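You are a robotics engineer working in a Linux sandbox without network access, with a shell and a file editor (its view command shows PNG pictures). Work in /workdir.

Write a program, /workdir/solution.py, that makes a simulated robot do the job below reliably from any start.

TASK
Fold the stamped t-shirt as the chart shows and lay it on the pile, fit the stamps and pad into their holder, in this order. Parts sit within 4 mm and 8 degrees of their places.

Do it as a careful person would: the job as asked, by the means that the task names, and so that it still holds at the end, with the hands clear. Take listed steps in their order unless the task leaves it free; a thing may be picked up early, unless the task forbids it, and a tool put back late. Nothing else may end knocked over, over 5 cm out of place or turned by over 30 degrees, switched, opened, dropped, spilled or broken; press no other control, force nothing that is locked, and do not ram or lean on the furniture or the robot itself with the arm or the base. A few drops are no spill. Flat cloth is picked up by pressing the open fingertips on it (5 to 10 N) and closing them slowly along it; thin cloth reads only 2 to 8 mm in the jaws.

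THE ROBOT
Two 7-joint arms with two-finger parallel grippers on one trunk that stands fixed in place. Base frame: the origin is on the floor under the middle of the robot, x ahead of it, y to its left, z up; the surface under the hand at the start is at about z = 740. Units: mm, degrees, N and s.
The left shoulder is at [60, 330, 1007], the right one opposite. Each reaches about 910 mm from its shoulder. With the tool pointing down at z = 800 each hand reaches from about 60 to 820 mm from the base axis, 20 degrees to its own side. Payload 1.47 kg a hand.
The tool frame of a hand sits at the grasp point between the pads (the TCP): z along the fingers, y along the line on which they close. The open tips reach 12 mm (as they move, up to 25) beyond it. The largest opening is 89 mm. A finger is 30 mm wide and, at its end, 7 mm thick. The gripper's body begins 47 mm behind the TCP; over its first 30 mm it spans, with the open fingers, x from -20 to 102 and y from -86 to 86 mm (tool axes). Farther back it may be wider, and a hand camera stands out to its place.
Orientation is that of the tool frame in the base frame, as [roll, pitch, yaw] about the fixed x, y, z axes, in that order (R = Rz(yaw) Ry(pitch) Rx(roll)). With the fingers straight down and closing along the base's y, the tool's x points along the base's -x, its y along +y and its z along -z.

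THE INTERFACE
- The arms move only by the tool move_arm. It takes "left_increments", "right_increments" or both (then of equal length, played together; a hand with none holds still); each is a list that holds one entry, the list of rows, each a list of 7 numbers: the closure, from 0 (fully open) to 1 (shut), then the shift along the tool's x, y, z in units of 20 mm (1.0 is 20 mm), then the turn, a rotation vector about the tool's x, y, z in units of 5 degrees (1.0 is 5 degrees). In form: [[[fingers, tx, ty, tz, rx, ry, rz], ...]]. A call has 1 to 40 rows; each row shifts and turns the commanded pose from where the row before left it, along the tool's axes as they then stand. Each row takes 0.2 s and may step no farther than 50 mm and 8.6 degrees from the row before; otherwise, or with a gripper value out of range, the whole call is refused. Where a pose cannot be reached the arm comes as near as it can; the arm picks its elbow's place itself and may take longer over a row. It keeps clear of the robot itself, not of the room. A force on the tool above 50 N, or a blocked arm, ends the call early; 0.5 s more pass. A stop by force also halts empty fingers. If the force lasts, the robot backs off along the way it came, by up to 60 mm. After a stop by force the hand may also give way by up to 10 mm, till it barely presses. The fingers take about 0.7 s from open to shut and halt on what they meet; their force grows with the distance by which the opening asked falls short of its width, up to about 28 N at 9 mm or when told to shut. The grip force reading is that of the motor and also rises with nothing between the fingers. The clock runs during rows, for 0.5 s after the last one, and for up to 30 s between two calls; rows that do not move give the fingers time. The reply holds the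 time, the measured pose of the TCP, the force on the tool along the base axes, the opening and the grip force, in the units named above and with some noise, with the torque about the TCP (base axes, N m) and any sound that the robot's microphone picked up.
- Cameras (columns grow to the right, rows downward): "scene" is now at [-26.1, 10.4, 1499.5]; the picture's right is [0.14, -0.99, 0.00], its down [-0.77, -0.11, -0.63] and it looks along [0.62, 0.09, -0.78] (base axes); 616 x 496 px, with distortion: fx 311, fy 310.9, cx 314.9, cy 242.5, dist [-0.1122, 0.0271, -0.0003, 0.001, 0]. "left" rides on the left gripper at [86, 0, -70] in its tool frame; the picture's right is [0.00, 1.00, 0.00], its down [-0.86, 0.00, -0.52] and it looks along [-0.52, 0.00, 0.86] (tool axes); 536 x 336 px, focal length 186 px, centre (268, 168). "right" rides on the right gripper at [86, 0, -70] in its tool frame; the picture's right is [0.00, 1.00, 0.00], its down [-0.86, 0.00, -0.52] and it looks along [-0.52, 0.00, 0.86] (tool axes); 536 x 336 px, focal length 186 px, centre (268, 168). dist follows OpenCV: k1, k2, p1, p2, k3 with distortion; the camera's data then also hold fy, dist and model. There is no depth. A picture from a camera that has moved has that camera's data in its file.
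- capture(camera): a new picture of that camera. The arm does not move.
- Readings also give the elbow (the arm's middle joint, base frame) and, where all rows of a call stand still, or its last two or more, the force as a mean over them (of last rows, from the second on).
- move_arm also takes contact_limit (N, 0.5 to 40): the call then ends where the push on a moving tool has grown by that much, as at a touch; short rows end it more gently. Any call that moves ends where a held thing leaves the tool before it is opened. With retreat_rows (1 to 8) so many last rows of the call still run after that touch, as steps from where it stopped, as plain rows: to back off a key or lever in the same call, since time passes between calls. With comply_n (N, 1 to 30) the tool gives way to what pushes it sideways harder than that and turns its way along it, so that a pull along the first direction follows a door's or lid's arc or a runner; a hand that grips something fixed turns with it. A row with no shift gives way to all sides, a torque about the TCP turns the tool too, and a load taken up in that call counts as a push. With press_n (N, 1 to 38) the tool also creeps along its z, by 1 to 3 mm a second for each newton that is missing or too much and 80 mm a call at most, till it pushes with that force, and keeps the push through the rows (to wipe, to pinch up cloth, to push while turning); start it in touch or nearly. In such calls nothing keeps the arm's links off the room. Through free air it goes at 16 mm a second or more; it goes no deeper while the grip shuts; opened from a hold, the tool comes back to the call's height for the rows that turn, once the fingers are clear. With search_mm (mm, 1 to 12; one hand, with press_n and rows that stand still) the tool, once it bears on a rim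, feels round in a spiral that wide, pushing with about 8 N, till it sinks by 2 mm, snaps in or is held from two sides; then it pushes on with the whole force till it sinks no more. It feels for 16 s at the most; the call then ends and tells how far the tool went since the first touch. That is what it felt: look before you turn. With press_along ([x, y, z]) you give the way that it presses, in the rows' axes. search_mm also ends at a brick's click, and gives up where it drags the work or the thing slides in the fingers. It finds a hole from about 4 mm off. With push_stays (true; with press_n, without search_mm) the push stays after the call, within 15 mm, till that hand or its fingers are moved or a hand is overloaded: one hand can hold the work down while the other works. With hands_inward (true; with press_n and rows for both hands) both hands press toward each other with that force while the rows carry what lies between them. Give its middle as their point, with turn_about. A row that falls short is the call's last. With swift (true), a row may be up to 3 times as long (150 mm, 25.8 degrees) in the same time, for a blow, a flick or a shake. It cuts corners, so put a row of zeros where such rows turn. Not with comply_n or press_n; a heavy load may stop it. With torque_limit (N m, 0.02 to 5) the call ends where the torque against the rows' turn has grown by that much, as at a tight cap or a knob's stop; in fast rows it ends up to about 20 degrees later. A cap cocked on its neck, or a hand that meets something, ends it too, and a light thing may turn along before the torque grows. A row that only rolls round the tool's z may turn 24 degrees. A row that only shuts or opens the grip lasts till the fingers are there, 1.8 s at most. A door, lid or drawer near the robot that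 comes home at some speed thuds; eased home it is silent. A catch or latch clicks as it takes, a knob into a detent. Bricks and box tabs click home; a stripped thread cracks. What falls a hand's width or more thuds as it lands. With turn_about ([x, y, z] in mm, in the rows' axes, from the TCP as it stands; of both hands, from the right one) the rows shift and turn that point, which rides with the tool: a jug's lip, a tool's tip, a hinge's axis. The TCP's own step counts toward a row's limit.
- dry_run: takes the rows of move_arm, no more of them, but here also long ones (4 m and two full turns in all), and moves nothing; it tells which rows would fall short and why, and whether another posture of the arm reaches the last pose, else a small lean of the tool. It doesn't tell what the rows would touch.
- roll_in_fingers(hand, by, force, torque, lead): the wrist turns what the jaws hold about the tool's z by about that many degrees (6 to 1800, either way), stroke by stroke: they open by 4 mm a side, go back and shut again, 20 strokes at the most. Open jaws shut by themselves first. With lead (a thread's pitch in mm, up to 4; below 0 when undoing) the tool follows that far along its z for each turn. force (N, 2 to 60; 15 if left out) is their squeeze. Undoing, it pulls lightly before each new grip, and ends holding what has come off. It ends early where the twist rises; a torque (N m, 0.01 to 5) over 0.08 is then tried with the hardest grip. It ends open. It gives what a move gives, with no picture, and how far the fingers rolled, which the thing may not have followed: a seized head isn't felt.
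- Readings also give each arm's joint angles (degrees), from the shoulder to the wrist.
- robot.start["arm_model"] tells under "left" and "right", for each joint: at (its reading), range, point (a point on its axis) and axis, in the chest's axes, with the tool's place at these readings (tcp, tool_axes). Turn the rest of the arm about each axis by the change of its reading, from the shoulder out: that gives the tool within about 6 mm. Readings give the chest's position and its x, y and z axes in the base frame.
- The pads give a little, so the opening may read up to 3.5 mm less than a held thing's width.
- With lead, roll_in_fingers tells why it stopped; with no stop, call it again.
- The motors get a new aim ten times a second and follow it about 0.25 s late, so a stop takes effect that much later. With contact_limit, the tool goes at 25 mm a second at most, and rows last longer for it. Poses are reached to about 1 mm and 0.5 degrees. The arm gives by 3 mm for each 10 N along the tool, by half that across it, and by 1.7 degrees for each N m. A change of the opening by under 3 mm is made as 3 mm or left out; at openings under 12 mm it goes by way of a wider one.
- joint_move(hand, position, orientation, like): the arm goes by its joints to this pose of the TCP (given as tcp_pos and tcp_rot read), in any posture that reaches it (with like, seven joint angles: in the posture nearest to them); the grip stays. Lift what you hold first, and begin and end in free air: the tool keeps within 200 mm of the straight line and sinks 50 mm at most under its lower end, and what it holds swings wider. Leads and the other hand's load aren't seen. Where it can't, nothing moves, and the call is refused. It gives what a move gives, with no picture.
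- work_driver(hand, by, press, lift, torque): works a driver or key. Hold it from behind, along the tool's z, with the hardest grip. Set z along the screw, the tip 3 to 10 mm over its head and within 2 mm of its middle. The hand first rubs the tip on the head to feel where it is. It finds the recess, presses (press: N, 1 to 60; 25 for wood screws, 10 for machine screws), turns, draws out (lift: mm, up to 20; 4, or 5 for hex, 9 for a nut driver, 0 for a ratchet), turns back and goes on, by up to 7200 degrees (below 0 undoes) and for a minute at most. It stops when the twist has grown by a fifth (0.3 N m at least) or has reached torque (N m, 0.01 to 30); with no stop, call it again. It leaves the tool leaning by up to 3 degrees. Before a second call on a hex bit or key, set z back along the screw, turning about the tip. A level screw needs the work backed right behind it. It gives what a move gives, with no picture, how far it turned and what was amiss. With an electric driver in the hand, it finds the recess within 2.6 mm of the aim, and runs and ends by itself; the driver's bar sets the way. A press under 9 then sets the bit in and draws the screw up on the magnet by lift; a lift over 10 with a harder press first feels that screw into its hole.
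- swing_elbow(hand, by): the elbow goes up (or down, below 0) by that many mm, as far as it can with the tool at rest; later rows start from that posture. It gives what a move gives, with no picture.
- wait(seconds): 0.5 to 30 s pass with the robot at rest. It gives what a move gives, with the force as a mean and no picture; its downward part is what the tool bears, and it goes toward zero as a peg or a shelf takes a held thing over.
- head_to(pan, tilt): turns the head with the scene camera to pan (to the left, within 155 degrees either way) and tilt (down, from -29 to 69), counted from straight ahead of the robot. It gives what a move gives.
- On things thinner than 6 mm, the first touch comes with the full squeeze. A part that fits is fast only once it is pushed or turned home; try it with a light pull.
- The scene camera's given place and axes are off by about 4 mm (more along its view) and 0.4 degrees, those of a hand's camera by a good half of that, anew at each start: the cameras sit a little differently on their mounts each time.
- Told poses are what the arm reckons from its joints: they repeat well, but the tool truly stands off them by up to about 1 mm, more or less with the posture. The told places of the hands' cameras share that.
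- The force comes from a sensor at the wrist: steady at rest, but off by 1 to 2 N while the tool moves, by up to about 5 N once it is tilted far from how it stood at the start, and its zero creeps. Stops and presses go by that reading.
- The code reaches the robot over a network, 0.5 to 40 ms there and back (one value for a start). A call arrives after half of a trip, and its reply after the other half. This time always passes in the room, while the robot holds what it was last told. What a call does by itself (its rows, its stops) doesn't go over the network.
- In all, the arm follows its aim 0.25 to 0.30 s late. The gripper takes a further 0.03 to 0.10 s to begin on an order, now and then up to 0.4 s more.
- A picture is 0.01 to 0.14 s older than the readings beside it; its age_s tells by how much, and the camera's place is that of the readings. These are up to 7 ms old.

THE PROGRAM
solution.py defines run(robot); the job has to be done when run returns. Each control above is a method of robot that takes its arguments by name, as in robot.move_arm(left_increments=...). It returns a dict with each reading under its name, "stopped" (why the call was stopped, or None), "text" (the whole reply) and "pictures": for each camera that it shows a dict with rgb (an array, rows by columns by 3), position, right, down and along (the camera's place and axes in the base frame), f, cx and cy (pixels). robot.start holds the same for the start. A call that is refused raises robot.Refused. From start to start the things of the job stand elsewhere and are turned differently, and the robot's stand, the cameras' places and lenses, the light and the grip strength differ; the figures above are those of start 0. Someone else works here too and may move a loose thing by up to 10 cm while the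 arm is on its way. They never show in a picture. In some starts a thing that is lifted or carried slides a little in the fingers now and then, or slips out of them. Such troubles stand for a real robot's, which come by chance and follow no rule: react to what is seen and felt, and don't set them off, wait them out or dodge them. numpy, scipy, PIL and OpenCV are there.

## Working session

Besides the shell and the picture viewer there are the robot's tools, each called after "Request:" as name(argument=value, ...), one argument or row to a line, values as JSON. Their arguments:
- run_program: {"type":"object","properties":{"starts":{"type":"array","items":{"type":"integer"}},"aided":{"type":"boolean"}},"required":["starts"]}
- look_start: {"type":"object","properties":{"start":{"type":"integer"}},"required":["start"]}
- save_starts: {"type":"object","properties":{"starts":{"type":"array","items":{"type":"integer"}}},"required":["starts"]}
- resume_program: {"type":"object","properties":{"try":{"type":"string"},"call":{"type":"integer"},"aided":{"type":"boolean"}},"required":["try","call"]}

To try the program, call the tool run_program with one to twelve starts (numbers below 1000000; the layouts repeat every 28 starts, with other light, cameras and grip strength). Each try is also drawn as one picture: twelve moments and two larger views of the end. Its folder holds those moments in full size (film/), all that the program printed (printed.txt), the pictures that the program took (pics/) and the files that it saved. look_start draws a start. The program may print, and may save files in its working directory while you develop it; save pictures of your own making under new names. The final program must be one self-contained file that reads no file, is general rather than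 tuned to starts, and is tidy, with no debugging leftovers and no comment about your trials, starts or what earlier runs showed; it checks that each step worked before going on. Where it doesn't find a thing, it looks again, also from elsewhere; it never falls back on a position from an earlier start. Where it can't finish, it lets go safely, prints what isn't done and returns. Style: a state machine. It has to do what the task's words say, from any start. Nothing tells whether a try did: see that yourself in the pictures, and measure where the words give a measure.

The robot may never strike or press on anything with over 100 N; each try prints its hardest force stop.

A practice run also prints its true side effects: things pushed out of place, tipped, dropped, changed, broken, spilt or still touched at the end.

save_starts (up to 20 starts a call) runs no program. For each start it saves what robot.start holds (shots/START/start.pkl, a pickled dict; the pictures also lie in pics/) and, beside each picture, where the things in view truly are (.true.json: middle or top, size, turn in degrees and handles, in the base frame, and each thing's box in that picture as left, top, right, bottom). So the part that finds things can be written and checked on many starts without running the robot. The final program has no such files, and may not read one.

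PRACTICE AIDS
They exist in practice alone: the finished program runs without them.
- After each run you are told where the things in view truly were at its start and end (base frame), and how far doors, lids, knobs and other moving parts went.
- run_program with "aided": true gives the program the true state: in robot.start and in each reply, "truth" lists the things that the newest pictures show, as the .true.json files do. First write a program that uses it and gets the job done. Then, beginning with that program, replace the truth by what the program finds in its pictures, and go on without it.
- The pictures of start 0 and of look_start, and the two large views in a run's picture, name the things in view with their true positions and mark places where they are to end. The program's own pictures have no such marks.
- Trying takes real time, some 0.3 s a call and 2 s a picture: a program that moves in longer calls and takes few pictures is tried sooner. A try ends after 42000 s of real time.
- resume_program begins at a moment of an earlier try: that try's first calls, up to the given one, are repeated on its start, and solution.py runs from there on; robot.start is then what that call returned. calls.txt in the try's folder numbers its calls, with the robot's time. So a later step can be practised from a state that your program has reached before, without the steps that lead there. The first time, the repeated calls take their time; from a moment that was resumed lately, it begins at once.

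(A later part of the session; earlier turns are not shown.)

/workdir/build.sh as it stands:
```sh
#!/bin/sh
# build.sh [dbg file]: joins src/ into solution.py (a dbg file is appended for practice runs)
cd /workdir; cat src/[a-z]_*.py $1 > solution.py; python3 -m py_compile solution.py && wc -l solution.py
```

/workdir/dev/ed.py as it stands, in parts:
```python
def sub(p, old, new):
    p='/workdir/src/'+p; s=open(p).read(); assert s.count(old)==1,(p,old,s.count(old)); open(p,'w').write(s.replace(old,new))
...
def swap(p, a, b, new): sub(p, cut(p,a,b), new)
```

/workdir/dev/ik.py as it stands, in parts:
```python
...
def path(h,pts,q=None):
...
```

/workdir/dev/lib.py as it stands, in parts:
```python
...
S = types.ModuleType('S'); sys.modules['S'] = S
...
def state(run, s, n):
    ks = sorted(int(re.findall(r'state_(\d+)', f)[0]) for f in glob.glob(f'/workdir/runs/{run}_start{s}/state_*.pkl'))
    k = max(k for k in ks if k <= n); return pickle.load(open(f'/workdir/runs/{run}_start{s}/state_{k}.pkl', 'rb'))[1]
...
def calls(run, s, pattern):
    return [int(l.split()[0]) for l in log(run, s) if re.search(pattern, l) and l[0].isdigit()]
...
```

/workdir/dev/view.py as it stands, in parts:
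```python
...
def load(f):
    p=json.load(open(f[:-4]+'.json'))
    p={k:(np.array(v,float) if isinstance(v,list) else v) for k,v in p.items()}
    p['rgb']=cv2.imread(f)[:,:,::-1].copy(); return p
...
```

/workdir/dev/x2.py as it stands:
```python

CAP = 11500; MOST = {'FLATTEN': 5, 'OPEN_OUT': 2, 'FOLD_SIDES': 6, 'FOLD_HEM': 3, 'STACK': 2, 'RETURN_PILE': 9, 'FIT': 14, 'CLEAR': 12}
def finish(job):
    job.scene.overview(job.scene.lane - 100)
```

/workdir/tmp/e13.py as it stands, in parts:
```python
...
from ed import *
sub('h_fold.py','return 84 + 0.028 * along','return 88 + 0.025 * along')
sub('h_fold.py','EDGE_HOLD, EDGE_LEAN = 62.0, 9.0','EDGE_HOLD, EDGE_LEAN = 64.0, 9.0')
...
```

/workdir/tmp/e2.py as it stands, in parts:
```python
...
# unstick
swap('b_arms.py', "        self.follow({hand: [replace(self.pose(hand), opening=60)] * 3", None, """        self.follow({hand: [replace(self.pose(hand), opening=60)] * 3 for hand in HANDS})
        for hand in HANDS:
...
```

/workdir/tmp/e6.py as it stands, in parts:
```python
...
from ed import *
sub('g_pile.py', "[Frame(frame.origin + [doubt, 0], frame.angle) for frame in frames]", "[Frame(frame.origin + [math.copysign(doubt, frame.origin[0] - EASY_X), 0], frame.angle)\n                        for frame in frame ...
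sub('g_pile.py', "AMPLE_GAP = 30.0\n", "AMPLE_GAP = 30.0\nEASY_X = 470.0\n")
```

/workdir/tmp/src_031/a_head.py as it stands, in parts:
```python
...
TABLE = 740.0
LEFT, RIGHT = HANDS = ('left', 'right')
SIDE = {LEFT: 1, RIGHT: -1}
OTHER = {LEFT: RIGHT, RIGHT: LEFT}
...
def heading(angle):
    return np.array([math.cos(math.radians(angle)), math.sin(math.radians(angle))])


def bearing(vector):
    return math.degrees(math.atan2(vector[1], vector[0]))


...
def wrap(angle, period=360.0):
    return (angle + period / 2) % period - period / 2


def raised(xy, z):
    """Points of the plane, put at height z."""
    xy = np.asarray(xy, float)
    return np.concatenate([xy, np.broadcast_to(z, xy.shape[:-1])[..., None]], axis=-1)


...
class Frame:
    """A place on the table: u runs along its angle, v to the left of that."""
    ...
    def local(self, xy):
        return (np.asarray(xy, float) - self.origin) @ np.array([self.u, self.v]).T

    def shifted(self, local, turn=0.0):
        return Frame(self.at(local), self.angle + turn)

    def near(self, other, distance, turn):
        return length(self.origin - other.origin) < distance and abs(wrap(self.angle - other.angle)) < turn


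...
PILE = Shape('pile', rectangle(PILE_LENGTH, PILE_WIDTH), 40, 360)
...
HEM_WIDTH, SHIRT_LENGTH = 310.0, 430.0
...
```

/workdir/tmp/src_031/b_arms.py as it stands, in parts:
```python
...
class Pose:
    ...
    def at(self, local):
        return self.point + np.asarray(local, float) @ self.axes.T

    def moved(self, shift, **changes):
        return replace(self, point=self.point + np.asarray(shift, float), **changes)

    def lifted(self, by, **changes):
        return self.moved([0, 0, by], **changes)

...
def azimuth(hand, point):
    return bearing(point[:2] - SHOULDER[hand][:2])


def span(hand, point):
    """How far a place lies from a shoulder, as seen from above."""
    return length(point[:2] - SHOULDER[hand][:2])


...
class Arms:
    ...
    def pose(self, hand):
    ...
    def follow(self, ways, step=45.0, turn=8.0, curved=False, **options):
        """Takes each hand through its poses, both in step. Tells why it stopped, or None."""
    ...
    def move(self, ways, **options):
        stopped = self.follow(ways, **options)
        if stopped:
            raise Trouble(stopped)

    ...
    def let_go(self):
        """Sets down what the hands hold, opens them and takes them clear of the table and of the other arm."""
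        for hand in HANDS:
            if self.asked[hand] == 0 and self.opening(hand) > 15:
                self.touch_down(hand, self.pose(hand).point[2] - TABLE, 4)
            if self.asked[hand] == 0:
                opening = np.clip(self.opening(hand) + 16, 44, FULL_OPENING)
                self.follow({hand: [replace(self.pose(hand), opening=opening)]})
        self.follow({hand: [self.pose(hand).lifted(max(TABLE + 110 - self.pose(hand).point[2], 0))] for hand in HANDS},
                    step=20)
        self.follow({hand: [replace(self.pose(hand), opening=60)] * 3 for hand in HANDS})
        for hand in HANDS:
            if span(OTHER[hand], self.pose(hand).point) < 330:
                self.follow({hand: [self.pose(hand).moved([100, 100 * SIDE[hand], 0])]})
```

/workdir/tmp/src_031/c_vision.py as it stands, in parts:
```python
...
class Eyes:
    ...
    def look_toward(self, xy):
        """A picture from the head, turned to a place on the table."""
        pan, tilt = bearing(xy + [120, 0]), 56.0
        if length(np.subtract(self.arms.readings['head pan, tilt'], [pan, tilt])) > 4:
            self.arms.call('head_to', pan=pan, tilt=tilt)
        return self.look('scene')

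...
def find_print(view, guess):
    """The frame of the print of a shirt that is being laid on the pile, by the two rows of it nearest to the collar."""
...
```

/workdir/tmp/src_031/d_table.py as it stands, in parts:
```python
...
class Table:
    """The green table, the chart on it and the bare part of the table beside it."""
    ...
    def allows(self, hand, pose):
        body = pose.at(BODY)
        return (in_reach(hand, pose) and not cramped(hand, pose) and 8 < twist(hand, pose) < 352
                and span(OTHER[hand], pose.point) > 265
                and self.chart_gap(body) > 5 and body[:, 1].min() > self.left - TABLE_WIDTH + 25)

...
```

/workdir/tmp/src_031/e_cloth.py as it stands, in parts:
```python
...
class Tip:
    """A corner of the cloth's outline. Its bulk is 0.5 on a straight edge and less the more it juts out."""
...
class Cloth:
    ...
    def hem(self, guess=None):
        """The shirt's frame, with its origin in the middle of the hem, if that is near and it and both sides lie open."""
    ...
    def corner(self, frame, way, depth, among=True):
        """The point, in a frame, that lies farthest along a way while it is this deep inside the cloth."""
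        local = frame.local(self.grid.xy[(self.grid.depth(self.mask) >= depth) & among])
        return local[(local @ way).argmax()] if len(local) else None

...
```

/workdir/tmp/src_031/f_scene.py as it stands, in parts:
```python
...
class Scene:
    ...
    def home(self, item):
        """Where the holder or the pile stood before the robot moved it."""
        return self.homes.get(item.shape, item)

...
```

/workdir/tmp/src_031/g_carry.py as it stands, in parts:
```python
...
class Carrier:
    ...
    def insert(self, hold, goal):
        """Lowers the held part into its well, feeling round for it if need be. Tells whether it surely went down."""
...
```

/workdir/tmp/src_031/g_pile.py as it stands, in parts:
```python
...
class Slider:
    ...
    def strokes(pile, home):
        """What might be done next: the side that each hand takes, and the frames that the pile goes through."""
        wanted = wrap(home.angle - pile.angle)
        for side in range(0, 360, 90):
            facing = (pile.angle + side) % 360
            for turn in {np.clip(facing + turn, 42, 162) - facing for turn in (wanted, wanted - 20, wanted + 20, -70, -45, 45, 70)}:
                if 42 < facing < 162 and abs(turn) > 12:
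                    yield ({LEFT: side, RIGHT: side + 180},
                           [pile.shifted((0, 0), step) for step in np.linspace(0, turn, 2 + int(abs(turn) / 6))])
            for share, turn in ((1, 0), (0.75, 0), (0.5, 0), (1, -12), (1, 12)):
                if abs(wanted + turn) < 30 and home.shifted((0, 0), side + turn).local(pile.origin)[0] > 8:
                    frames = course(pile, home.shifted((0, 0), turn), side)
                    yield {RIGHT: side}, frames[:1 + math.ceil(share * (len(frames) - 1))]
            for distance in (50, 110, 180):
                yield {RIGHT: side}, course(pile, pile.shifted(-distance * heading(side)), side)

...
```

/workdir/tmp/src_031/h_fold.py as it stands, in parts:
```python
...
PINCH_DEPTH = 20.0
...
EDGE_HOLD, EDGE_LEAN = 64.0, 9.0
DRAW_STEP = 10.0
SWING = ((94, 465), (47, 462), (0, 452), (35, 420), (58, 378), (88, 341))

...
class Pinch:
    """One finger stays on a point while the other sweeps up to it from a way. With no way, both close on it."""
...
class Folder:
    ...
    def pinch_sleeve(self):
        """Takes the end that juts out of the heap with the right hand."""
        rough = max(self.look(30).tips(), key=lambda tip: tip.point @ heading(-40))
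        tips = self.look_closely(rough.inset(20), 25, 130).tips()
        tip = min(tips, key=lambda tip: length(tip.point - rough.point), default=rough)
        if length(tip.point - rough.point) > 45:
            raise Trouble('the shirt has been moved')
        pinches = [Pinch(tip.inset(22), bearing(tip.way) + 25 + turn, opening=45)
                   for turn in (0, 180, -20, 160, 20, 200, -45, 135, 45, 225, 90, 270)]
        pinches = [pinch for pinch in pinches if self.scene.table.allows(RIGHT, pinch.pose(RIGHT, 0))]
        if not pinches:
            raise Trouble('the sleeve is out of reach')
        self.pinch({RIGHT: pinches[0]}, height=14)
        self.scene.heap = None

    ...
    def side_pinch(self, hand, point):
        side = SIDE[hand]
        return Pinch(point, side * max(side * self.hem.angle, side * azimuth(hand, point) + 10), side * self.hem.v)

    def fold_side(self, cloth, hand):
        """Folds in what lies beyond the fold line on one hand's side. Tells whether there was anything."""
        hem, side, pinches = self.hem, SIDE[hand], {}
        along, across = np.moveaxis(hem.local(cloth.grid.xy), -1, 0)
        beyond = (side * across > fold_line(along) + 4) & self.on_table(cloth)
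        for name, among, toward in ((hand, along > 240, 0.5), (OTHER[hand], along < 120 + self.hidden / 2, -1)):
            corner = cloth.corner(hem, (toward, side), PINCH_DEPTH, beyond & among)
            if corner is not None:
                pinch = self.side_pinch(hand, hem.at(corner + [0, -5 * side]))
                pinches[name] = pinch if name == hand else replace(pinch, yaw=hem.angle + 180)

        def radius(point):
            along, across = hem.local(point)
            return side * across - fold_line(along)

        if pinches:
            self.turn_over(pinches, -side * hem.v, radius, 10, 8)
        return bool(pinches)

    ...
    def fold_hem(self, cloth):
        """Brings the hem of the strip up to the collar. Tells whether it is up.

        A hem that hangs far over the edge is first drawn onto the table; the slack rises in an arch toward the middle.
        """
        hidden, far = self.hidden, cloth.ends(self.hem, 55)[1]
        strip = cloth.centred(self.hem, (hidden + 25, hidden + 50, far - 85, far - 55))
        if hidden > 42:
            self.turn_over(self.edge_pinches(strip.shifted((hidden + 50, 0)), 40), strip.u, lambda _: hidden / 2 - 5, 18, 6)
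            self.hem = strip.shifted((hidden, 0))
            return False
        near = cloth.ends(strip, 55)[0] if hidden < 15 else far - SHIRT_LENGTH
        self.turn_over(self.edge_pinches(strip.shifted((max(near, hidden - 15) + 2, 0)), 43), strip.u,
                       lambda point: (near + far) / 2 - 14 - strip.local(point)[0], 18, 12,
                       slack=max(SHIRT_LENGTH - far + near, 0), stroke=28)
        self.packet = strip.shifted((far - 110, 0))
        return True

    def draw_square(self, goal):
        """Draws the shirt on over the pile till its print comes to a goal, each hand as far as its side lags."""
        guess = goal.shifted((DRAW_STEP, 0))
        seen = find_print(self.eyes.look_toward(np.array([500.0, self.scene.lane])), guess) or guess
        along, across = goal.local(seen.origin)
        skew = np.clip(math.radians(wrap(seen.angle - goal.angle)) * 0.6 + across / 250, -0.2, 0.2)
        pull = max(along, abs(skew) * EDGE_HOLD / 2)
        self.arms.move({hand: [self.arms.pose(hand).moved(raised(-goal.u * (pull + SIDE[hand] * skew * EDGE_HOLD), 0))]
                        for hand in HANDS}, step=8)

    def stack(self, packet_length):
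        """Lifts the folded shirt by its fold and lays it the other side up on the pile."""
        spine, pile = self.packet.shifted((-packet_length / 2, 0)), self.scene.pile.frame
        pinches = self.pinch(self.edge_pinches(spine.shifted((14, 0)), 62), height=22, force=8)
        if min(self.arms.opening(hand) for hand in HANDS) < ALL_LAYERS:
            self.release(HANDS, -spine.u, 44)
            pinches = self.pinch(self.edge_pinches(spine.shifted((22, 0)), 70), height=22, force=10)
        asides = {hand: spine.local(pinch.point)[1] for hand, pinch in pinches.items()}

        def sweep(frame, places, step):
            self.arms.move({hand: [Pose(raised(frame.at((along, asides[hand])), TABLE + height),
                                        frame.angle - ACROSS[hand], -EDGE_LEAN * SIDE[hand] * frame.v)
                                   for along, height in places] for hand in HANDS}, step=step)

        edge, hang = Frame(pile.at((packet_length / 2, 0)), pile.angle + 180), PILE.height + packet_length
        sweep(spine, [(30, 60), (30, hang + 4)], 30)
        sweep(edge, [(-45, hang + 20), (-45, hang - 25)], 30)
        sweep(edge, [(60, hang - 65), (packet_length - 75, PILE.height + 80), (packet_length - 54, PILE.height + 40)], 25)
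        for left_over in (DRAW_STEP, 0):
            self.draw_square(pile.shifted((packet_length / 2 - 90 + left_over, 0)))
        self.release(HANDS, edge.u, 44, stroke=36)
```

View /workdir/tmp/a.png

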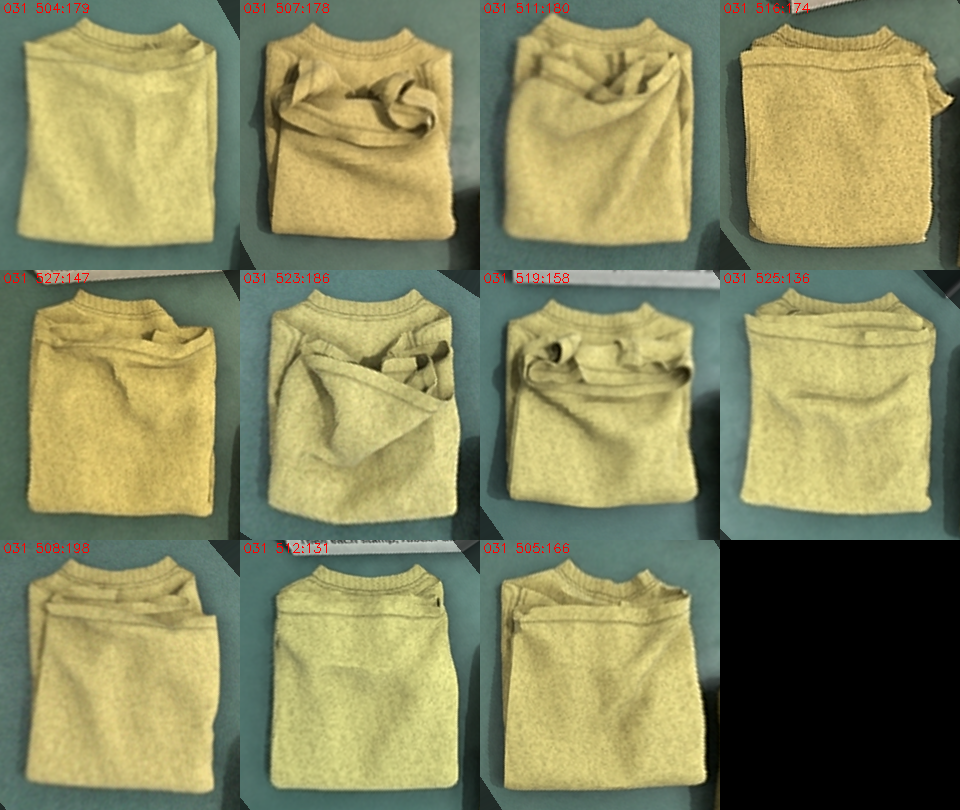

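```bash
cd /workdir && for s in 504 507 511 516 527 523 519 525 508 512 505; do echo "$s front $(python3 - <<E
import sys; sys.path.insert(0,'/workdir/dev')
from lib import *
n=calls('031',$s,'overview<fold_hem.* PIC')[0]; d=state('031',$s,n); print(round(d['table'][0]), 'hem', np.round(d['hem'][0]), 'hidden', round(d['table'][0]+5-d['hem'][0][0]))
E
)"; awk '/== FOLD_HEM/{f=1} /== FETCH/{f=0} /== STACK/{f=1} /== INSPECT/{f=0} f' runs/031_start$s/log.txt | grep "pinch<.* 13 t\|turn_over<fold_hem<fold_hem\| turn_over<fold_hem\|TROUBLE" | grep -v "travel\|release\|pinch<.* [123] t" | sed -E 's/ j\[[^]]*\]//g; s/ t[0-9]+ R[0-9]+//' | cut -c1-170; done
```

```text
504 front 348 hem [342.  16.] hidden 11
162 pinch<turn_over<fold_hem<fold_hem 13 l[362, 80, 770] o3.3 F[-2, 0, 6] r[360, -49, 770] o4.4 F[-2, 0, 8] 
163 turn_over<fold_hem<fold_hem 16 l[670, 79, 892] o3.3 F[0, 0, 0] r[670, -52, 890] o4.4 F[0, 0, 0] 
164 turn_over<fold_hem<fold_hem 3 l[722, 79, 799] o3.3 F[0, 0, 0] r[723, -52, 796] o4.4 F[0, 1, 0] 
182 pinch<stack<stack 13 l[592, 79, 774] o7.7 F[-2, 0, 9] r[587, -48, 774] o6.8 F[-2, 1, 9] 
507 front 400 hem [363.   0.] hidden 42
160 pinch<turn_over<fold_hem<fold_hem 13 l[412, 56, 772] o6.5 F[-3, 0, 8] r[412, -73, 768] o3.6 F[-2, 0, 8] 
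161 turn_over<fold_hem<fold_hem 12 l[685, 59, 797] o4.8 F[0, 0, 0] r[688, -72, 797] o2.4 F[0, 0, 0] 
181 pinch<stack<stack 13 l[601, 58, 773] o7.1 F[-3, -1, 10] r[601, -68, 775] o8.8 F[-3, 0, 10] 
511 front 348 hem [ 347. -182.] hidden 6
165 pinch<turn_over<fold_hem<fold_hem 13 l[362, -119, 770] o2.0 F[-2, 1, 7] r[364, -248, 769] o3.2 F[-2, -1, 6] 
166 turn_over<fold_hem<fold_hem 16 l[688, -111, 860] o2.0 F[0, 0, 0] r[694, -242, 864] o3.2 F[-1, 0, 0] 
167 turn_over<fold_hem<fold_hem 2 l[712, -108, 795] o2.0 F[0, 0, 0] r[718, -243, 797] o3.2 F[-1, 0, 1] 
183 pinch<stack<stack 13 l[587, -115, 773] o8.1 F[-2, 0, 9] r[584, -243, 774] o8.1 F[-3, -1, 10] 
516 front 256 hem [186.   1.] hidden 75
151 pinch<turn_over<fold_hem<fold_hem 13 l[332, 60, 770] o7.8 F[-2, 1, 7] r[330, -69, 770] o5.2 F[-2, 0, 7] 
152 turn_over<fold_hem<fold_hem 6 l[398, 62, 784] o7.0 F[-1, 1, 3] r[395, -71, 784] o5.2 F[-1, 0, 2] 
160 pinch<turn_over<fold_hem<fold_hem 13 l[291, 58, 771] o3.3 F[-1, 0, 4] r[291, -71, 769] o3.7 F[-2, 1, 7] 
161 turn_over<fold_hem<fold_hem 12 l[552, 56, 798] o3.3 F[0, 0, 0] r[551, -74, 796] o3.3 F[0, 1, 0] 
177 pinch<stack<stack 13 l[415, 54, 774] o7.8 F[-2, 0, 7] r[418, -73, 772] o8.1 F[-2, 0, 8] 
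527 front 308 hem [265. -52.] hidden 48
115 pinch<turn_over<fold_hem<fold_hem 13 l[385, 10, 770] o5.1 F[-2, 0, 7] r[382, -119, 771] o7.0 F[-1, 1, 7] 
116 turn_over<fold_hem<fold_hem 6 l[423, 11, 783] o5.1 F[0, 0, 1] r[420, -121, 784] o6.6 F[0, 0, 1] 
124 pinch<turn_over<fold_hem<fold_hem 13 l[342, 11, 769] o3.1 F[-2, 1, 8] r[338, -117, 769] o0.4 F[-1, 0, 7] 
!! TROUBLE a pinch missed the cloth
133 pinch<turn_over<fold_hem<fold_hem 13 l[360, 11, 769] o4.3 F[-2, 0, 10] r[358, -119, 770] o3.5 F[-1, 0, 7] 
134 turn_over<fold_hem<fold_hem 12 l[622, 7, 795] o3.9 F[0, 0, 0] r[620, -125, 796] o2.7 F[0, 0, 0] 
150 pinch<stack<stack 13 l[494, 7, 773] o7.4 F[-2, 0, 9] r[491, -122, 774] o8.6 F[-2, 0, 9] 
523 front 344 hem [295.   4.] hidden 54
157 pinch<turn_over<fold_hem<fold_hem 13 l[418, 66, 770] o6.0 F[-2, -1, 7] r[420, -63, 770] o6.0 F[-2, 0, 7] 
158 turn_over<fold_hem<fold_hem 6 l[462, 67, 783] o6.0 F[0, -1, 1] r[463, -63, 783] o5.6 F[0, 0, 1] 
167 pinch<turn_over<fold_hem<fold_hem 13 l[378, 66, 771] o2.0 F[-2, -1, 7] r[379, -62, 769] o1.6 F[-2, 0, 7] 
168 turn_over<fold_hem<fold_hem 12 l[662, 69, 795] o2.0 F[0, -1, 0] r[664, -60, 797] o1.6 F[0, 0, 0] 
189 pinch<stack<stack 13 l[521, 62, 773] o6.4 F[-3, -2, 13] r[524, -64, 773] o7.6 F[-2, 0, 9] 
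519 front 256 hem [225.   5.] hidden 36
143 pinch<turn_over<fold_hem<fold_hem 13 l[268, 69, 772] o3.5 F[-2, 0, 5] r[268, -60, 770] o4.9 F[-2, 0, 6] 
144 turn_over<fold_hem<fold_hem 12 l[564, 66, 799] o3.5 F[0, 0, 0] r[562, -64, 798] o4.9 F[-1, 0, 0] 
161 pinch<stack<stack 13 l[470, 65, 775] o7.7 F[0, 0, 10] r[471, -63, 774] o7.7 F[-3, 0, 9] 
525 front 208 hem [186.  51.] hidden 27
119 pinch<turn_over<fold_hem<fold_hem 13 l[223, 113, 770] o5.1 F[-1, 0, 6] r[218, -16, 770] o3.3 F[0, 0, 8] 
120 turn_over<fold_hem<fold_hem 12 l[540, 100, 797] o5.1 F[0, 0, 0] r[532, -32, 795] o2.7 F[0, 0, 1] 
139 pinch<stack<stack 13 l[431, 104, 773] o8.1 F[-2, 1, 10] r[420, -24, 773] o8.4 F[-3, 0, 8] 
508 front 304 hem [300. -92.] hidden 9
183 pinch<turn_over<fold_hem<fold_hem 13 l[317, -31, 769] o3.7 F[-2, -1, 7] r[314, -160, 769] o2.2 F[-1, 0, 8] 
184 turn_over<fold_hem<fold_hem 16 l[626, -40, 889] o3.7 F[0, -1, 0] r[622, -170, 891] o2.2 F[0, 0, 0] 
185 turn_over<fold_hem<fold_hem 3 l[679, -41, 794] o3.7 F[0, -1, 0] r[674, -172, 796] o2.2 F[1, 0, 0] 
201 pinch<stack<stack 13 l[539, -42, 773] o8.1 F[-2, -1, 9] r[537, -169, 773] o8.5 F[-2, 0, 9] 
512 front 204 hem [203.  11.] hidden 6
116 pinch<turn_over<fold_hem<fold_hem 13 l[219, 80, 770] o4.1 F[-2, 0, 8] r[214, -48, 770] o3.2 F[-2, -1, 8] 
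117 turn_over<fold_hem<fold_hem 16 l[513, 71, 904] o3.5 F[-1, 0, 0] r[509, -60, 905] o3.2 F[0, 0, 0] 
118 turn_over<fold_hem<fold_hem 4 l[585, 68, 798] o3.5 F[0, 0, 0] r[581, -62, 798] o3.2 F[-1, 0, 0] 
134 pinch<stack<stack 13 l[445, 67, 774] o8.1 F[-2, 0, 9] r[442, -62, 774] o8.7 F[-2, 1, 8] 
505 front 244 hem [239.   0.] hidden 10
149 pinch<turn_over<fold_hem<fold_hem 13 l[257, 64, 770] o2.1 F[-1, 1, 6] r[256, -66, 770] o2.7 F[-2, 0, 6] 
150 turn_over<fold_hem<fold_hem 16 l[580, 67, 865] o2.1 F[0, 0, 0] r[583, -64, 864] o2.7 F[0, 0, 0] 
151 turn_over<fold_hem<fold_hem 2 l[603, 68, 798] o2.1 F[0, 0, 0] r[606, -63, 796] o2.7 F[0, 0, 0] 
169 pinch<stack<stack 13 l[468, 70, 774] o7.2 F[-3, -1, 9] r[466, -59, 773] o7.5 F[-3, 1, 9] 
```

```bash
cd /workdir && cat src/f_scene.py; cat tmp/t39.py; grep -n "SHIRT_LENGTH =\|HEM_WIDTH =\|PILE_LENGTH" src/a_head.py src/c_vision.py | head
```

```text
# ---------------------------------------------------------------- where everything is

ZONE_HALF = 275.0


class Scene:
    """Finds the things of the job and keeps track of them."""

    def __init__(self, arms, eyes):
        self.arms, self.eyes = arms, eyes
        self.table = self.lane = self.heap = self.holder = self.pile = self.cover = None
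        self.parts, self.fitted, self.homes = {}, set(), {}
        self.clues = {}

    # -- looking

    def overview(self, y):
        self.arms.rest(*HANDS)
        return self.eyes.look_toward(np.array([500.0, y]))

    def close_view(self, target, distance, roll=None, hand=None):
        """A picture from the nearer hand, with its wrist rolled about as given or as it is."""
        hand = hand or min(HANDS, key=lambda hand: length(target - SHOULDER[hand]))
        roll = roll or np.clip(twist(hand, self.arms.pose(hand)), 90, 270)
        for farther, turn in itertools.product((0, 60, 160), (0, -30, 30, -60, 60, -90, 90)):
            pose = looking(hand, target, distance + farther, azimuth(hand, target) + roll + turn)
            if self.table.allows(hand, pose):
                self.arms.rest(OTHER[hand])
                self.arms.travel({hand: pose})
                return self.eyes.look(hand)
        raise Trouble('a place could not be looked at')

    def table_grid(self, cell):
        front, left = self.table.front, self.table.left
        return Grid((front - 80, left - TABLE_WIDTH), (front + 640, left + 460), cell)

    # -- the first survey

    def survey(self):
        for y in (-80, -300, 100):
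            view = self.overview(y)
            self.table = find_table(view)
            if self.table:
                self.arms.clearance = self.table.chart_gap
                self.arms.resting[RIGHT][1] = max(self.table.left - TABLE_WIDTH + 165, -730)
                view = self.overview(y)
                self.table = find_table(view) or self.table
                self.holder = find_holder(view, self.table_grid(4.0))
            if self.holder:
                break
        else:
            raise Trouble('the table with the chart and the holder was not found')
        self.survey_pile(view)
        self.holder = self.true_camera(self.holder, view)
        self.lane = self.best_lane()
        self.heap = self.shirt(self.eyes.renewed(view), TABLE + 10).outline[::4]
        self.find_parts(self.eyes.renewed(view))

    def best_lane(self):
        """The y along which the shirt is spread: clear of the pile, and farther left where that gives it more room."""
        table = self.table
        least = max(-60 if 280 < table.front < 375 else 0, self.pile.outline[:, 1].max() + ZONE_HALF + 10)
        return min(np.minimum(least + np.arange(0, 70, 10), table.left - 235),
                   key=lambda lane: lane + 4 * max(table.front + SHIRT_LENGTH - table.room_for_shirt(lane), 0))

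    def survey_pile(self, overview):
        from_head = rough = find_pile(overview, self.table_grid(4.0))
        for y in (self.table.left - 1080, self.table.left - 880):
            spot = np.array([self.table.front + 230, y])
            rough = rough or find_pile(self.close_view(raised(spot, TABLE), 430, 180), Grid.around(spot, 330, 3.0))
        if not rough:
            raise Trouble('the pile was not found')
        sightings = [(overview, from_head)] if from_head else []
        for roll in (90, 270):
            view = self.close_view(rough.top, 330, roll, RIGHT)
            rough = find_pile(view, Grid.around(rough.frame.origin, 200, 2.0))
            if not rough:
                raise Trouble('the pile was lost from sight')
            sightings.append((view, rough))
        agreeing = [(view, seen) for view, seen in sightings if length(seen.top - rough.top) < 30]
        self.pile = self.eyes.calibrate(agreeing, 0.5)

    def true_camera(self, item, overview=None, hand=None):
        """Looks at a thing from two opposite sides, which shows how the hand's camera sits on its mount."""
        sightings = [(overview, item)] if overview else []
        for roll in (270, 90):
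            view = self.close_view(item.top, 245 if item.shape is HOLDER else 175, roll, hand)
            item, score = fit(view, item, 22, 4)
            if score < 0.3:
                raise Trouble(f'the {item.shape.name} was lost from sight')
            sightings.append((view, item))
        for view, item in sightings[-2:]:
            self.eyes.gauge(view, item)
        return self.eyes.calibrate(sightings, 1.5)

    # -- finding what is missing

    def lose(self, shape, xy):
        """Notes that the holder or a part is not where it should be, and where to look for it first."""
        self.clues[shape] = xy
        self.parts.pop(shape, None)
        self.fitted.discard(shape)

    def find_lost(self):
        if HOLDER in self.clues:
            self.find_holder()
        if len(self.parts) < len(PARTS):
            self.find_parts()

    def find_holder(self):
        clue = self.clues[HOLDER]
        rough = (find_holder(self.close_view(raised(clue, TABLE), 380), Grid.around(clue, 250, 3.0), self.fitted)
                 or find_holder(self.overview(clue[1]), self.table_grid(4.0), self.fitted))
        if not rough:
            raise Trouble('the holder was not found')
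        self.clues[HOLDER] = rough.frame.origin
        self.sight_holder(rough)
        del self.clues[HOLDER]

    def small_things(self, overview):
        """Where something small stands on the table, on the holder's side of the pile."""
        grid = self.table_grid(3.0)
        top = TopView(overview, grid, TABLE + 14)
        ahead, aside = np.moveaxis(self.table.chart.local(grid.xy), -1, 0)
        inside = (grid.depth(grid.fill(self.table.outline)) > 12) & (grid.xy[..., 1] > self.home(self.pile).top[1] + 150)
        inside &= (ahead < -20) | (np.abs(aside) > self.table.chart_width / 2 + 30)
        things = inside & top.seen & ~top.green & ~grid.grown(top.cloth & ~top.wood, 6)
        things &= ~grid.fill(overview.silhouette(self.holder, top.z), 10)
        things &= ~grid.grown(grid.depth(things) > 42, 55)
        return sorted(spots_of(grid, things, 8), key=lambda spot: length(spot - self.holder.frame.origin))

    def labels_about(self, xy):
        return labels_near(self.close_view(raised(xy, TABLE + 26), 280), xy, TABLE, 200)

    def likely_spots(self, overview):
        """Places to look for parts: near where they were lost, where the head sees something, then everywhere."""
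        for shape in [shape for shape in PARTS if shape in self.clues]:
            yield from self.labels_about(self.clues.pop(shape))
        yield from self.small_things(overview or self.overview(self.holder.top[1]))
        yield from self.labels_about(self.holder.frame.origin)
        for y, ahead in itertools.product((150, 420, 690, -150), (90, 260, 420)):
            with contextlib.suppress(Trouble):
                yield from self.labels_about(np.array([self.table.front + ahead, self.table.left - y]))

    def find_parts(self, overview=None):
        for spot in self.likely_spots(overview):
            if self.unknown(spot):
                view = self.close_view(raised(spot, TABLE + 26), 170)
                for label in labels_near(view, spot, TABLE, 45)[:1]:
                    item = self.unknown(label) and self.name_part(view, label)
                    from_head, score = fit(overview, item, 8, 0) if item and overview else (None, 0)
                    if score > 0.3:
                        self.eyes.calibrate([(overview, from_head), (view, item)], 0.6)
            if len(self.parts) == len(PARTS):
                break

    def unknown(self, xy):
        return all(length(xy - item.frame.origin) > 22 for item in self.parts.values())

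    def name_part(self, view, label):
        """Tells which part bears a label and notes it; None if it is no part."""
        on_holder, foot = view.carry_to(label, TABLE + 26, self.holder.top[2] + 22), TABLE
        if gap_to(self.holder.outline, [on_holder]) < 0:
            label, foot = on_holder, self.holder.top[2] - 4
        fits = identify(view, label, [shape for shape in PARTS if shape not in self.fitted], foot)
        item, score = max(fits, key=lambda result: result[1] + 0.02 * (result[0].shape not in self.parts))
        return self.update(item) if is_part(item, score) else None

    # -- keeping track

    def sight_holder(self, guess):
        view = self.close_view(guess.top, 245)
        holder, score = fit(view, guess, 18, 6, self.fitted)
        if score < 0.3:
            self.lose(HOLDER, guess.frame.origin)
            raise Trouble('the holder is not where it was')
        self.update(holder)
        return view

    def check_wells(self):
        """Finds the holder anew and checks that the fitted parts are still in their wells."""
        view = self.sight_holder(self.holder)
        labels = labels_near(view, self.holder.frame.origin, self.holder.top[2] - WELL_DEPTH, 110)
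        for shape in list(self.fitted):
            place = self.well(shape).frame.origin
            if all(length(label - place) > 9 for label in labels):
                self.lose(shape, place)
                raise Trouble(f'the {shape.name} is not in its well')

    def sight_pile(self):
        """Finds the pile near its last place, by its print or by that of the shirt that lies on it."""
        view = self.close_view(self.pile.top, 340, hand=RIGHT)
        grid = Grid.around(self.pile.frame.origin, 240, 2.0)
        seen = find_pile(view, grid, STACK_HEIGHT if self.cover else PILE.height)
        if seen:
            self.pile = replace(seen, frame=seen.frame.shifted(*self.cover)) if self.cover else seen
        elif self.cover:
            raise Trouble('the pile is not where it was')
        else:
            self.survey_pile(self.overview(self.pile.top[1]))
        return self.pile

    def sight_stack(self):
        """Notes where the pile lies under the shirt's print. Tells whether the shirt lies square on the pile."""
        pile, grid = self.pile.frame, Grid.around(self.pile.frame.origin, 200, 2.0)
        view = self.close_view(self.pile.top, 340, hand=RIGHT)
        seen = find_pile(view, grid, STACK_HEIGHT)
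        if not seen:
            raise Trouble('the print does not show on the pile')
        self.cover = (seen.frame.local(pile.origin), pile.angle - seen.frame.angle)
        shirt = Cloth(view, grid, TABLE + STACK_HEIGHT, np.True_)
        return seen.frame.near(pile, 50, 12) and shirt.outside(self.pile.outline, 15) < 300

    def home(self, item):
        """Where the holder or the pile stood before the robot moved it."""
        return self.homes.get(item.shape, item)

    def well(self, shape):
        """A part as it sits in its well."""
        return Item(shape, self.holder.frame.shifted(shape.well), self.holder.top[2] - WELL_DEPTH)

    def update(self, item):
        if item.shape is HOLDER:
            self.holder = item
            self.parts.update({shape: self.well(shape) for shape in self.fitted})
        else:
            self.parts = {shape: other for shape, other in self.parts.items()
                          if shape in self.fitted or length(other.frame.origin - item.frame.origin) > 22}
            self.parts[item.shape] = item
        return item

    def obstacles(self, item):
        """The outlines of the rigid things that the fingers must miss when they hold this one."""
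        others = [other.outline for other in self.parts.values() if other.shape is not item.shape]
        return others + ([self.holder.outline] if item.shape is not HOLDER and item.foot == TABLE else [])

    def relief(self, item):
        """How high the things stand that a carried thing has to pass over, on the room's grid."""
        known = ROOM.fill(self.table.outline, 70) | self.table.spare
        things = [(other.outline, other.top[2] - TABLE) for other in (self.holder, *self.parts.values())
                  if other.shape is not item.shape]
        things += [(outline, 75) for outline in (self.pile.outline, self.heap) if outline is not None]
        return np.max([45 * ~known] + [height * ROOM.fill(outline, 10) for outline, height in things], axis=0)

    def in_zone(self, xy):
        return (xy[..., 1] < self.lane + ZONE_HALF) & (xy[..., 0] < self.table.front + 500)

    def shirt(self, view, z, grid=None):
        """The shirt on the table, apart from the pile."""
        grid = grid or self.table_grid(2.5)
        pile = grid.fill(view.silhouette(self.pile, z), 16)
        return Cloth(view, grid, z, self.table.bare(grid) & ~pile)


# final stack: true footprint corners against the slab, and what the program sees sticking out
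import sys; sys.path.insert(0,'/workdir/dev')
from lib import *
for run in sys.argv[1:]:
  for d in sorted(glob.glob(f'/workdir/runs/{run}_start*')):
    s=d.split('_start')[1]; ns=calls(run,s,'inspect.* PIC ')
    if not ns: continue
    n=ns[-1]; out=''
    if os.path.exists(d+'/truth.jsonl'):
      for l in open(d+'/truth.jsonl'):
        x=json.loads(l)
        if x['n']>n: break
        sl=[t for t in x['things'] if t['name']=='folded t-shirt']
        if len(sl)==2: t=max(sl,key=lambda t:t['centre'][2]); f=S.Frame(np.array(t['centre'][:2]),t['yaw']+90)
        sh=[t for t in x['things'] if 'neck' in t] or sh
      c=f.local(np.array(sh[0]['corners'])[:,:2]); c=c[np.lexsort((c[:,1]>0,c[:,0]>0))]
      out=f"corners {c.round().astype(int).tolist()} neck {f.local(sh[0]['neck'][:2]).round()} top {sh[0]['top_z']} open {sh[0]['lies_open']}"
    p=state(run,s,n)['pile']; pile=S.Frame(p[1],p[2]); g=S.Grid.around(pile.origin,200,2.0)
    c=S.Cloth(rview(run,s,n),g,795,np.True_); loc=pile.local(c.points)
    print(run,s,out,'seen',np.round([loc[:,0].max()-114,-loc[:,0].min()-114,loc[:,1].max()-94,-loc[:,1].min()-94]).astype(int))
src/a_head.py:137:PILE_LENGTH, PILE_WIDTH, STACK_HEIGHT = 224.0, 186.0, 62.0
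src/a_head.py:138:PILE = Shape('pile', rectangle(PILE_LENGTH, PILE_WIDTH), 40, 360)
src/a_head.py:141:HEM_WIDTH, SHIRT_LENGTH = 310.0, 430.0
src/c_vision.py:303:    _, frame = best_rectangle(grid, top.cloth + 4 * printed, (PILE_LENGTH, PILE_WIDTH))
```

```bash
cd /workdir && python3 tmp/t39.py 024 031 2>&1 | cut -c1-200; cat runs/024_start468/truth.jsonl | tail -1 | python3 -c "
import json,sys
for t in json.load(sys.stdin)['things']:
    if 'shirt' in t['name']: print(t)" | cut -c1-900
```

```text
024 452 corners [[-106, -80], [-116, 85], [107, -73], [98, 94]] neck [104.  17.] top 824.0 open 0.27 seen [ 2  5  1 -6]
024 456 corners [[-114, -85], [-100, 90], [83, -107], [101, 61]] neck [ 97. -29.] top 817.0 open 0.28 seen [-4  4  4 10]
024 457 corners [[-105, -81], [-108, 81], [110, -84], [108, 92]] neck [118.   2.] top 818.0 open 0.28 seen [ 8  3  5 -5]
024 460 corners [[-108, -71], [-112, 78], [110, -82], [103, 88]] neck [111.   9.] top 823.0 open 0.28 seen [ 6 10 -3  3]
024 463 corners [[-93, -83], [-99, 76], [104, -86], [96, 79]] neck [107.  -8.] top 823.0 open 0.26 seen [ 6 -9 -4  3]
024 467 corners [[-106, -78], [-113, 74], [115, -68], [109, 82]] neck [113.   3.] top 821.0 open 0.27 seen [-2  6 -5 -7]
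024 468 corners [[-104, -81], [-105, 76], [102, -74], [95, 79]] neck [96.  9.] top 819.0 open 0.25 seen [-5  2 -4  1]
024 470 corners [[-100, -80], [-108, 84], [114, -84], [119, 75]] neck [119.  -4.] top 819.0 open 0.28 seen [12  3 -4 -1]
024 471 corners [[-102, -79], [-104, 81], [104, -93], [111, 75]] neck [112. -13.] top 819.0 open 0.27 seen [ 2 -2 -3  4]
024 474 corners [[-103, -83], [-98, 83], [97, -95], [106, 67]] neck [100. -27.] top 824.0 open 0.24 seen [-2 -2 -6  5]
024 475 corners [[-108, -82], [-108, 83], [131, -57], [105, 73]] neck [111.  -5.] top 823.0 open 0.26 seen [12  4 -1 -2]
024 488 corners [[-102, -82], [-109, 80], [101, -75], [84, 109]] neck [102.  22.] top 820.0 open 0.27 seen [-6  2  8 -6]
031 504  seen [ 4 10 -2  3]
031 505  seen [ 9 28  8  8]
031 507  seen [3 4 0 1]
031 508  seen [13 13  2  0]
031 511  seen [ 5 23 -2  1]
031 512  seen [ 3  3 -6 -7]
031 516  seen [ 6  6 -4  4]
031 519  seen [-9  4 -1 -1]
031 523  seen [-1  9 -4  9]
031 525  seen [4 5 7 1]
031 527  seen [ 8 25  1  4]
{'name': 'stamped t-shirt', 'centre': [372.0, -406.0, 796.0], 'corners': [[254.0, -380.0, 809.0], [329.0, -521.0, 796.0], [509.0, -420.0, 797.0], [433.0, -286.0, 801.0]], 'top_z': 819.0, 'own_corners': [[440.0, -323.0, 787.0], [478.0, -384.0, 787.0], [416.0, -439.0, 794.0], [359.0, -356.0, 800.0]], 'lies_open': 0.25, 'neck': [466.0, -348.0, 785.0]}
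{'name': 'folded t-shirt', 'centre': [385.0, -401.0, 771.0], 'size': [189.0, 229.0, 21.0], 'yaw': -63.0, 'tilt': 0, 'foot_top_z': [761.0, 782.0]}
{'name': 'folded t-shirt', 'centre': [389.0, -400.0, 750.0], 'size': [189.0, 229.0, 21.0], 'yaw': -66.0, 'tilt': 0, 'foot_top_z': [738.0, 762.0]}
```

```bash
cd /workdir && cat dev/ed.py | head -20; cat > tmp/e14.py <<'E'
import sys; sys.path.insert(0,'/workdir/dev')
from ed import *
sub('h_fold.py','''        pinches = [Pinch(tip.inset(22), bearing(tip.way) + 25 + turn, opening=45)
                   for turn in (0, 180, -20, 160, 20, 200, -45, 135, 45, 225, 90, 270)]
''','''        yaws = bearing(tip.way) + 25 + np.array([0, 180, -20, 160, 20, 200, -45, 135, 45, 225, 90, 270])
        pinches = [Pinch(tip.inset(inset), yaw, opening=45, lean=lean * heading(yaw))
                   for inset, lean, yaw in itertools.product((22, 30, 38, 50), (0, 12), yaws)]
''')
swap('h_fold.py','''        for name, among, toward in ((hand, along > 240''','''        def radius(point):''','''        near = cloth.corner(hem, (-1, side), PINCH_DEPTH, beyond & (along < 120 + self.hidden / 2))
        far = cloth.corner(hem, (0.5, side), PINCH_DEPTH, beyond & (along > HANDS_APART + (0 if near is None else near[0])))
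        if far is not None:
            pinches[hand] = self.side_pinch(hand, hem.at(far + [0, -5 * side]))
        if near is not None:
            pinches[OTHER[hand]] = Pinch(hem.at(near + [0, -5 * side]), hem.angle + 180, side * hem.v)

''')
sub('h_fold.py','''DRAW_STEP = 10.0
''','''HANDS_APART = 238.0
FOLD_FROM_GRIP, COLLAR_FROM_PRINT = 49.0, 102.0
''')
sub('h_fold.py','''else far - SHIRT_LENGTH
''','''else far - SHIRT_LENGTH - 20
''')
sub('h_fold.py','(near + far) / 2 - 14 -','(near + far) / 2 - 4 -')
swap('h_fold.py','    def draw_square(','    def stack(','''    def draw_square(self, packet_length, left_over):
        """Draws the shirt on till its middle is that far from the pile's, each hand as far as its side lags."""
        pile = self.scene.pile.frame
        fold = np.mean([pile.local(self.arms.pose(hand).point[:2])[0] for hand in HANDS]) - FOLD_FROM_GRIP
        guess = pile.shifted((fold + packet_length + 28 - COLLAR_FROM_PRINT, 0))
        seen = find_print(self.eyes.look_toward(np.array([500.0, self.scene.lane])), guess) or guess
        along, across = pile.local(seen.origin)
        skew = np.clip(math.radians(wrap(seen.angle - pile.angle)) * 0.6 + across / 250, -0.2, 0.2)
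        pull = max((fold + along + COLLAR_FROM_PRINT) / 2 - left_over, abs(skew) * EDGE_HOLD / 2)
        self.arms.move({hand: [self.arms.pose(hand).moved(raised(-pile.u * (pull + SIDE[hand] * skew * EDGE_HOLD), 0))]
                        for hand in HANDS}, step=8)

''')
sub('h_fold.py','''        for left_over in (DRAW_STEP, 0):
            self.draw_square(pile.shifted((packet_length / 2 - 90 + left_over, 0)))
''','''        for left_over in (10, 0):
            self.draw_square(packet_length, left_over)
''')
sub('h_fold.py','(packet_length - 75, PILE.height + 80), (packet_length - 54, PILE.height + 40)','(packet_length - 78, PILE.height + 80), (packet_length - 57, PILE.height + 40)')
sub('g_pile.py','''        wanted = wrap(home.angle - pile.angle)
        for side in range(0, 360, 90):
            facing = (pile.angle + side) % 360
            for turn in {np.clip(facing + turn, 42, 162) - facing for turn in (wanted, wanted - 20, wanted + 20, -70, -45, 45, 70)}:
                if 42 < facing < 162 and abs(turn) > 12:
''','''        wanted = wrap(home.angle - pile.angle)
        turns = np.array([wanted, wanted - 20, wanted + 20, -70, -45, 45, 70])
        under_right_arm = min(azimuth(RIGHT, pile.origin) + 159, 162)
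        for side in range(0, 360, 90):
            facing = (pile.angle + side) % 360
            for turn in np.unique(np.clip(facing + turns, 42, under_right_arm) - facing):
                if 42 < facing < under_right_arm and abs(turn) > 12:
''')
sub('b_arms.py','''        self.follow({hand: [self.pose(hand).lifted(max(TABLE + 110 - self.pose(hand).point[2], 0))] for hand in HANDS},
                    step=20)
        self.follow({hand: [replace(self.pose(hand), opening=60)] * 3 for hand in HANDS})
        for hand in HANDS:
            if span(OTHER[hand], self.pose(hand).point) < 330:
                self.follow({hand: [self.pose(hand).moved([100, 100 * SIDE[hand], 0])]})
''','''        self.follow({hand: [self.pose(hand).lifted(max(TABLE + 110 - self.pose(hand).point[2], 0))] for hand in HANDS},
                    step=20)
        self.follow({hand: [replace(self.pose(hand), opening=60)] * 3 for hand in HANDS})
        for hand in HANDS:
            ahead = 100 if self.pose(hand).point[2] > TABLE + 75 else 0
            if span(OTHER[hand], self.pose(hand).point) < 330:
                self.follow({hand: [self.pose(hand).moved([ahead, 100 * SIDE[hand], 0])]})
''')
E
python3 tmp/e14.py && grep -n "def find_print" -A32 src/c_vision.py; grep -n "find_print" dev/log.py | cut -c1-200; cat tmp/t22.py | head -50
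```

```text
def sub(p, old, new):
    p='/workdir/src/'+p; s=open(p).read(); assert s.count(old)==1,(p,old,s.count(old)); open(p,'w').write(s.replace(old,new))
def cut(p, a, b):
    s=open('/workdir/src/'+p).read(); i=s.index(a); return s[i:s.index(b,i+1)] if b else s[i:]
def swap(p, a, b, new): sub(p, cut(p,a,b), new)
314:def find_print(view, guess):
315-    """The frame of the print of a shirt that is being laid on the pile, by the two rows of it nearest to the collar."""
316-    grid, rows = Grid.around(guess.origin, 150, 2.0), PRINT_MARKS[PRINT_MARKS[:, 0] > -60]
317-    marks = grid.blur(TopView(view, grid, TABLE + STACK_HEIGHT + 6).print_map(), 7)
318-    frame, score = search(lambda frame, shifts: grid.read(marks, frame.at(rows) + shifts[:, None]).mean(axis=1),
319-                          guess, 21, 14, 7, 70)
320-    return frame if score > 0.3 else None
321-
322-
323-def spots_of(grid, mask, radius):
324-    """The middles of the blobs in a mask that are at least this thick."""
325-    depth, spots = grid.blur(grid.depth(mask), 4), []
326-    while depth.max() > radius and len(spots) < 12:
327-        spots.append(grid.xy[np.unravel_index(depth.argmax(), depth.shape)])
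328-        depth[np.linalg.norm(grid.xy - spots[-1], axis=-1) < 36] = 0
329-    return spots
330-
331-
332-def labels_near(view, xy, foot, radius):
333-    """The middles of the blue labels that stamps and pad bear, the nearest first."""
334-    grid = Grid.around(xy, radius + 15, 1.0)
335-    top = TopView(view, grid, foot + 26)
336-    ink = top.seen & (top.light > 0.25) & (top.blue - 0.45 * np.abs(top.red - 0.4) > 0.07) & ~top.cloth
337-    labels = ndimage.binary_fill_holes(grid.grown(ink, 6))
338-    return sorted((spot for spot in spots_of(grid, labels, 6) if length(spot - xy) < radius),
339-                  key=lambda spot: length(spot - xy))
340-
341-
342-def is_part(item, score):
343-    """Whether a fit is good enough; the pad's dark edges show less clearly than those of the stamps."""
344-    return score > (0.34 if item.shape is PAD else 0.39)
345-
346-
106:_find_print = find_print
107:def find_print(view, guess):
108:    r = _find_print(view, guess)
109:    LOG('  .. find_print', r and (guess.local(r.origin).round(1) + [DRAW_STEP, 0], round(wrap(r.angle - guess.angle), 1))); return r
# Monte Carlo of the pile's return with noisy strokes
import sys; sys.path.insert(0,'/workdir/dev')
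from lib import *
L=pickle.load(open('/workdir/tmp/layouts.pkl','rb')); rng=np.random.default_rng(int(sys.argv[1])); N=int(sys.argv[2])
for n,d in sorted(L.items()):
    if len(sys.argv)>3 and str(n) not in sys.argv[3:]: continue
    t=d['table']; res=[]; tm=0
    for rep in range(N):
        sc=S.Scene(None,None); sc.table=S.Table(t[0],t[1],t[2],S.Frame(t[3][0]+rng.normal(0,4,2),t[3][1]+rng.normal(0,1)),t[4],None)
        home=S.Frame(*d['pile']); sc.pile=S.Item(S.PILE,home); sc.lane=sc.best_lane()
        sc.pile=S.Item(S.PILE,S.Frame(np.array([max(t[0]+115,440),sc.lane-215])+rng.normal(0,4,2),180.0+rng.normal(0,4)))
        sl=S.Slider(None,sc); out=[]
        for k in range(14):
            t0=time.time(); s=sl.next_stroke(home); tm=max(tm,time.time()-t0)
            if not s: break
            f=s[1]; out.append("+".join(f"{x.hand[0]}{x.side%360}" for x in s[0].values())+f">{f[-1].origin[0]:.0f},{f[-1].origin[1]:.0f},{S.wrap(f[-1].angle):.0f}"); sc.pile=S.Item(S.PILE,f[-1].shifted(rng.normal(0,2,2),rng.normal(0,2)))
        p=sc.pile.frame; res.append((round(S.length(p.origin-home.origin)),round(abs(S.wrap(p.angle-home.angle))),k))
        if res[-1][0]>30: print(' ',n,'home',home.origin.round(),round(S.wrap(home.angle)),'front',round(t[0]),'chart',t[3][0].round(),round(t[3][1]),*out)
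    r=np.array(res)
    if r[:,0].max()>20 or r[:,1].max()>12 or r[:,2].max()>8: print(n,'off',sorted(r[:,0].tolist())[-4:],'turn',sorted(r[:,1].tolist())[-3:],'strokes',r[:,2].mean().round(1),r[:,2].max(),'t',round(tm,1))
```

```bash
cd /workdir && cat > tmp/e15.py <<'E'
import sys; sys.path.insert(0,'/workdir/dev')
from ed import *
sub('h_fold.py','(packet_length - 78, PILE.height + 80), (packet_length - 57, PILE.height + 40)','(packet_length - 75, PILE.height + 80), (packet_length - 54, PILE.height + 40)')
sub('h_fold.py','fold + packet_length + 28 - COLLAR_FROM_PRINT','fold + packet_length - 69')
E
python3 tmp/e15.py; sed -i 's/ + \[DRAW_STEP, 0\]//' dev/log.py
python3 - <<'E'
import sys; sys.path.insert(0,'/workdir/dev')
from lib import *
d=state('031',524,122); t=d['table']; T=S.Table(t[0],t[1],t[2],S.Frame(*t[3]),t[4],None)
for dx in (-6,0,6,12):
  tip=S.Tip(np.array([611.+dx,-266]),S.heading(-46),0.3)
  yaws = S.bearing(tip.way) + 25 + np.array([0, 180, -20, 160, 20, 200, -45, 135, 45, 225, 90, 270])
  ok=[(i,l,round(y)) for i,l,y in S.itertools.product((22,30,38,50),(0,12),yaws) if T.allows('right',S.Pinch(tip.inset(i),y,opening=45,lean=l*S.heading(y)).pose('right',0))]
  print(dx,ok[:6])
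E
time python3 tmp/t22.py 1 6 2>&1 | cut -c1-220 | tail -30
```

```text
-6 [(22, 0, -1), (22, 12, -1), (30, 0, -21), (30, 0, -1), (30, 0, 24), (30, 12, -21)]
0 [(22, 0, -1), (22, 12, -1), (30, 0, -1), (30, 12, -1), (38, 0, -21), (38, 0, -1)]
6 [(30, 12, -1), (38, 0, -1), (38, 12, -1), (50, 0, -21), (50, 0, -1), (50, 0, 24)]
12 [(38, 12, -1), (50, 0, -1), (50, 12, -1)]
21 off [5, 10, 20, 23] turn [12, 14, 16] strokes 6.0 8 t 1.5
24 off [2, 3, 4, 13] turn [14, 15, 17] strokes 4.8 5 t 0.8
real	1m41.178s
user	1m40.834s
sys	0m0.049s
```

```bash
cd /workdir
cp -r src tmp/src_032; ./build.sh "dev/log.py dev/x2.py"; python3 -m pyflakes solution.py 2>/dev/null | head
```

```text
2208 solution.py
```

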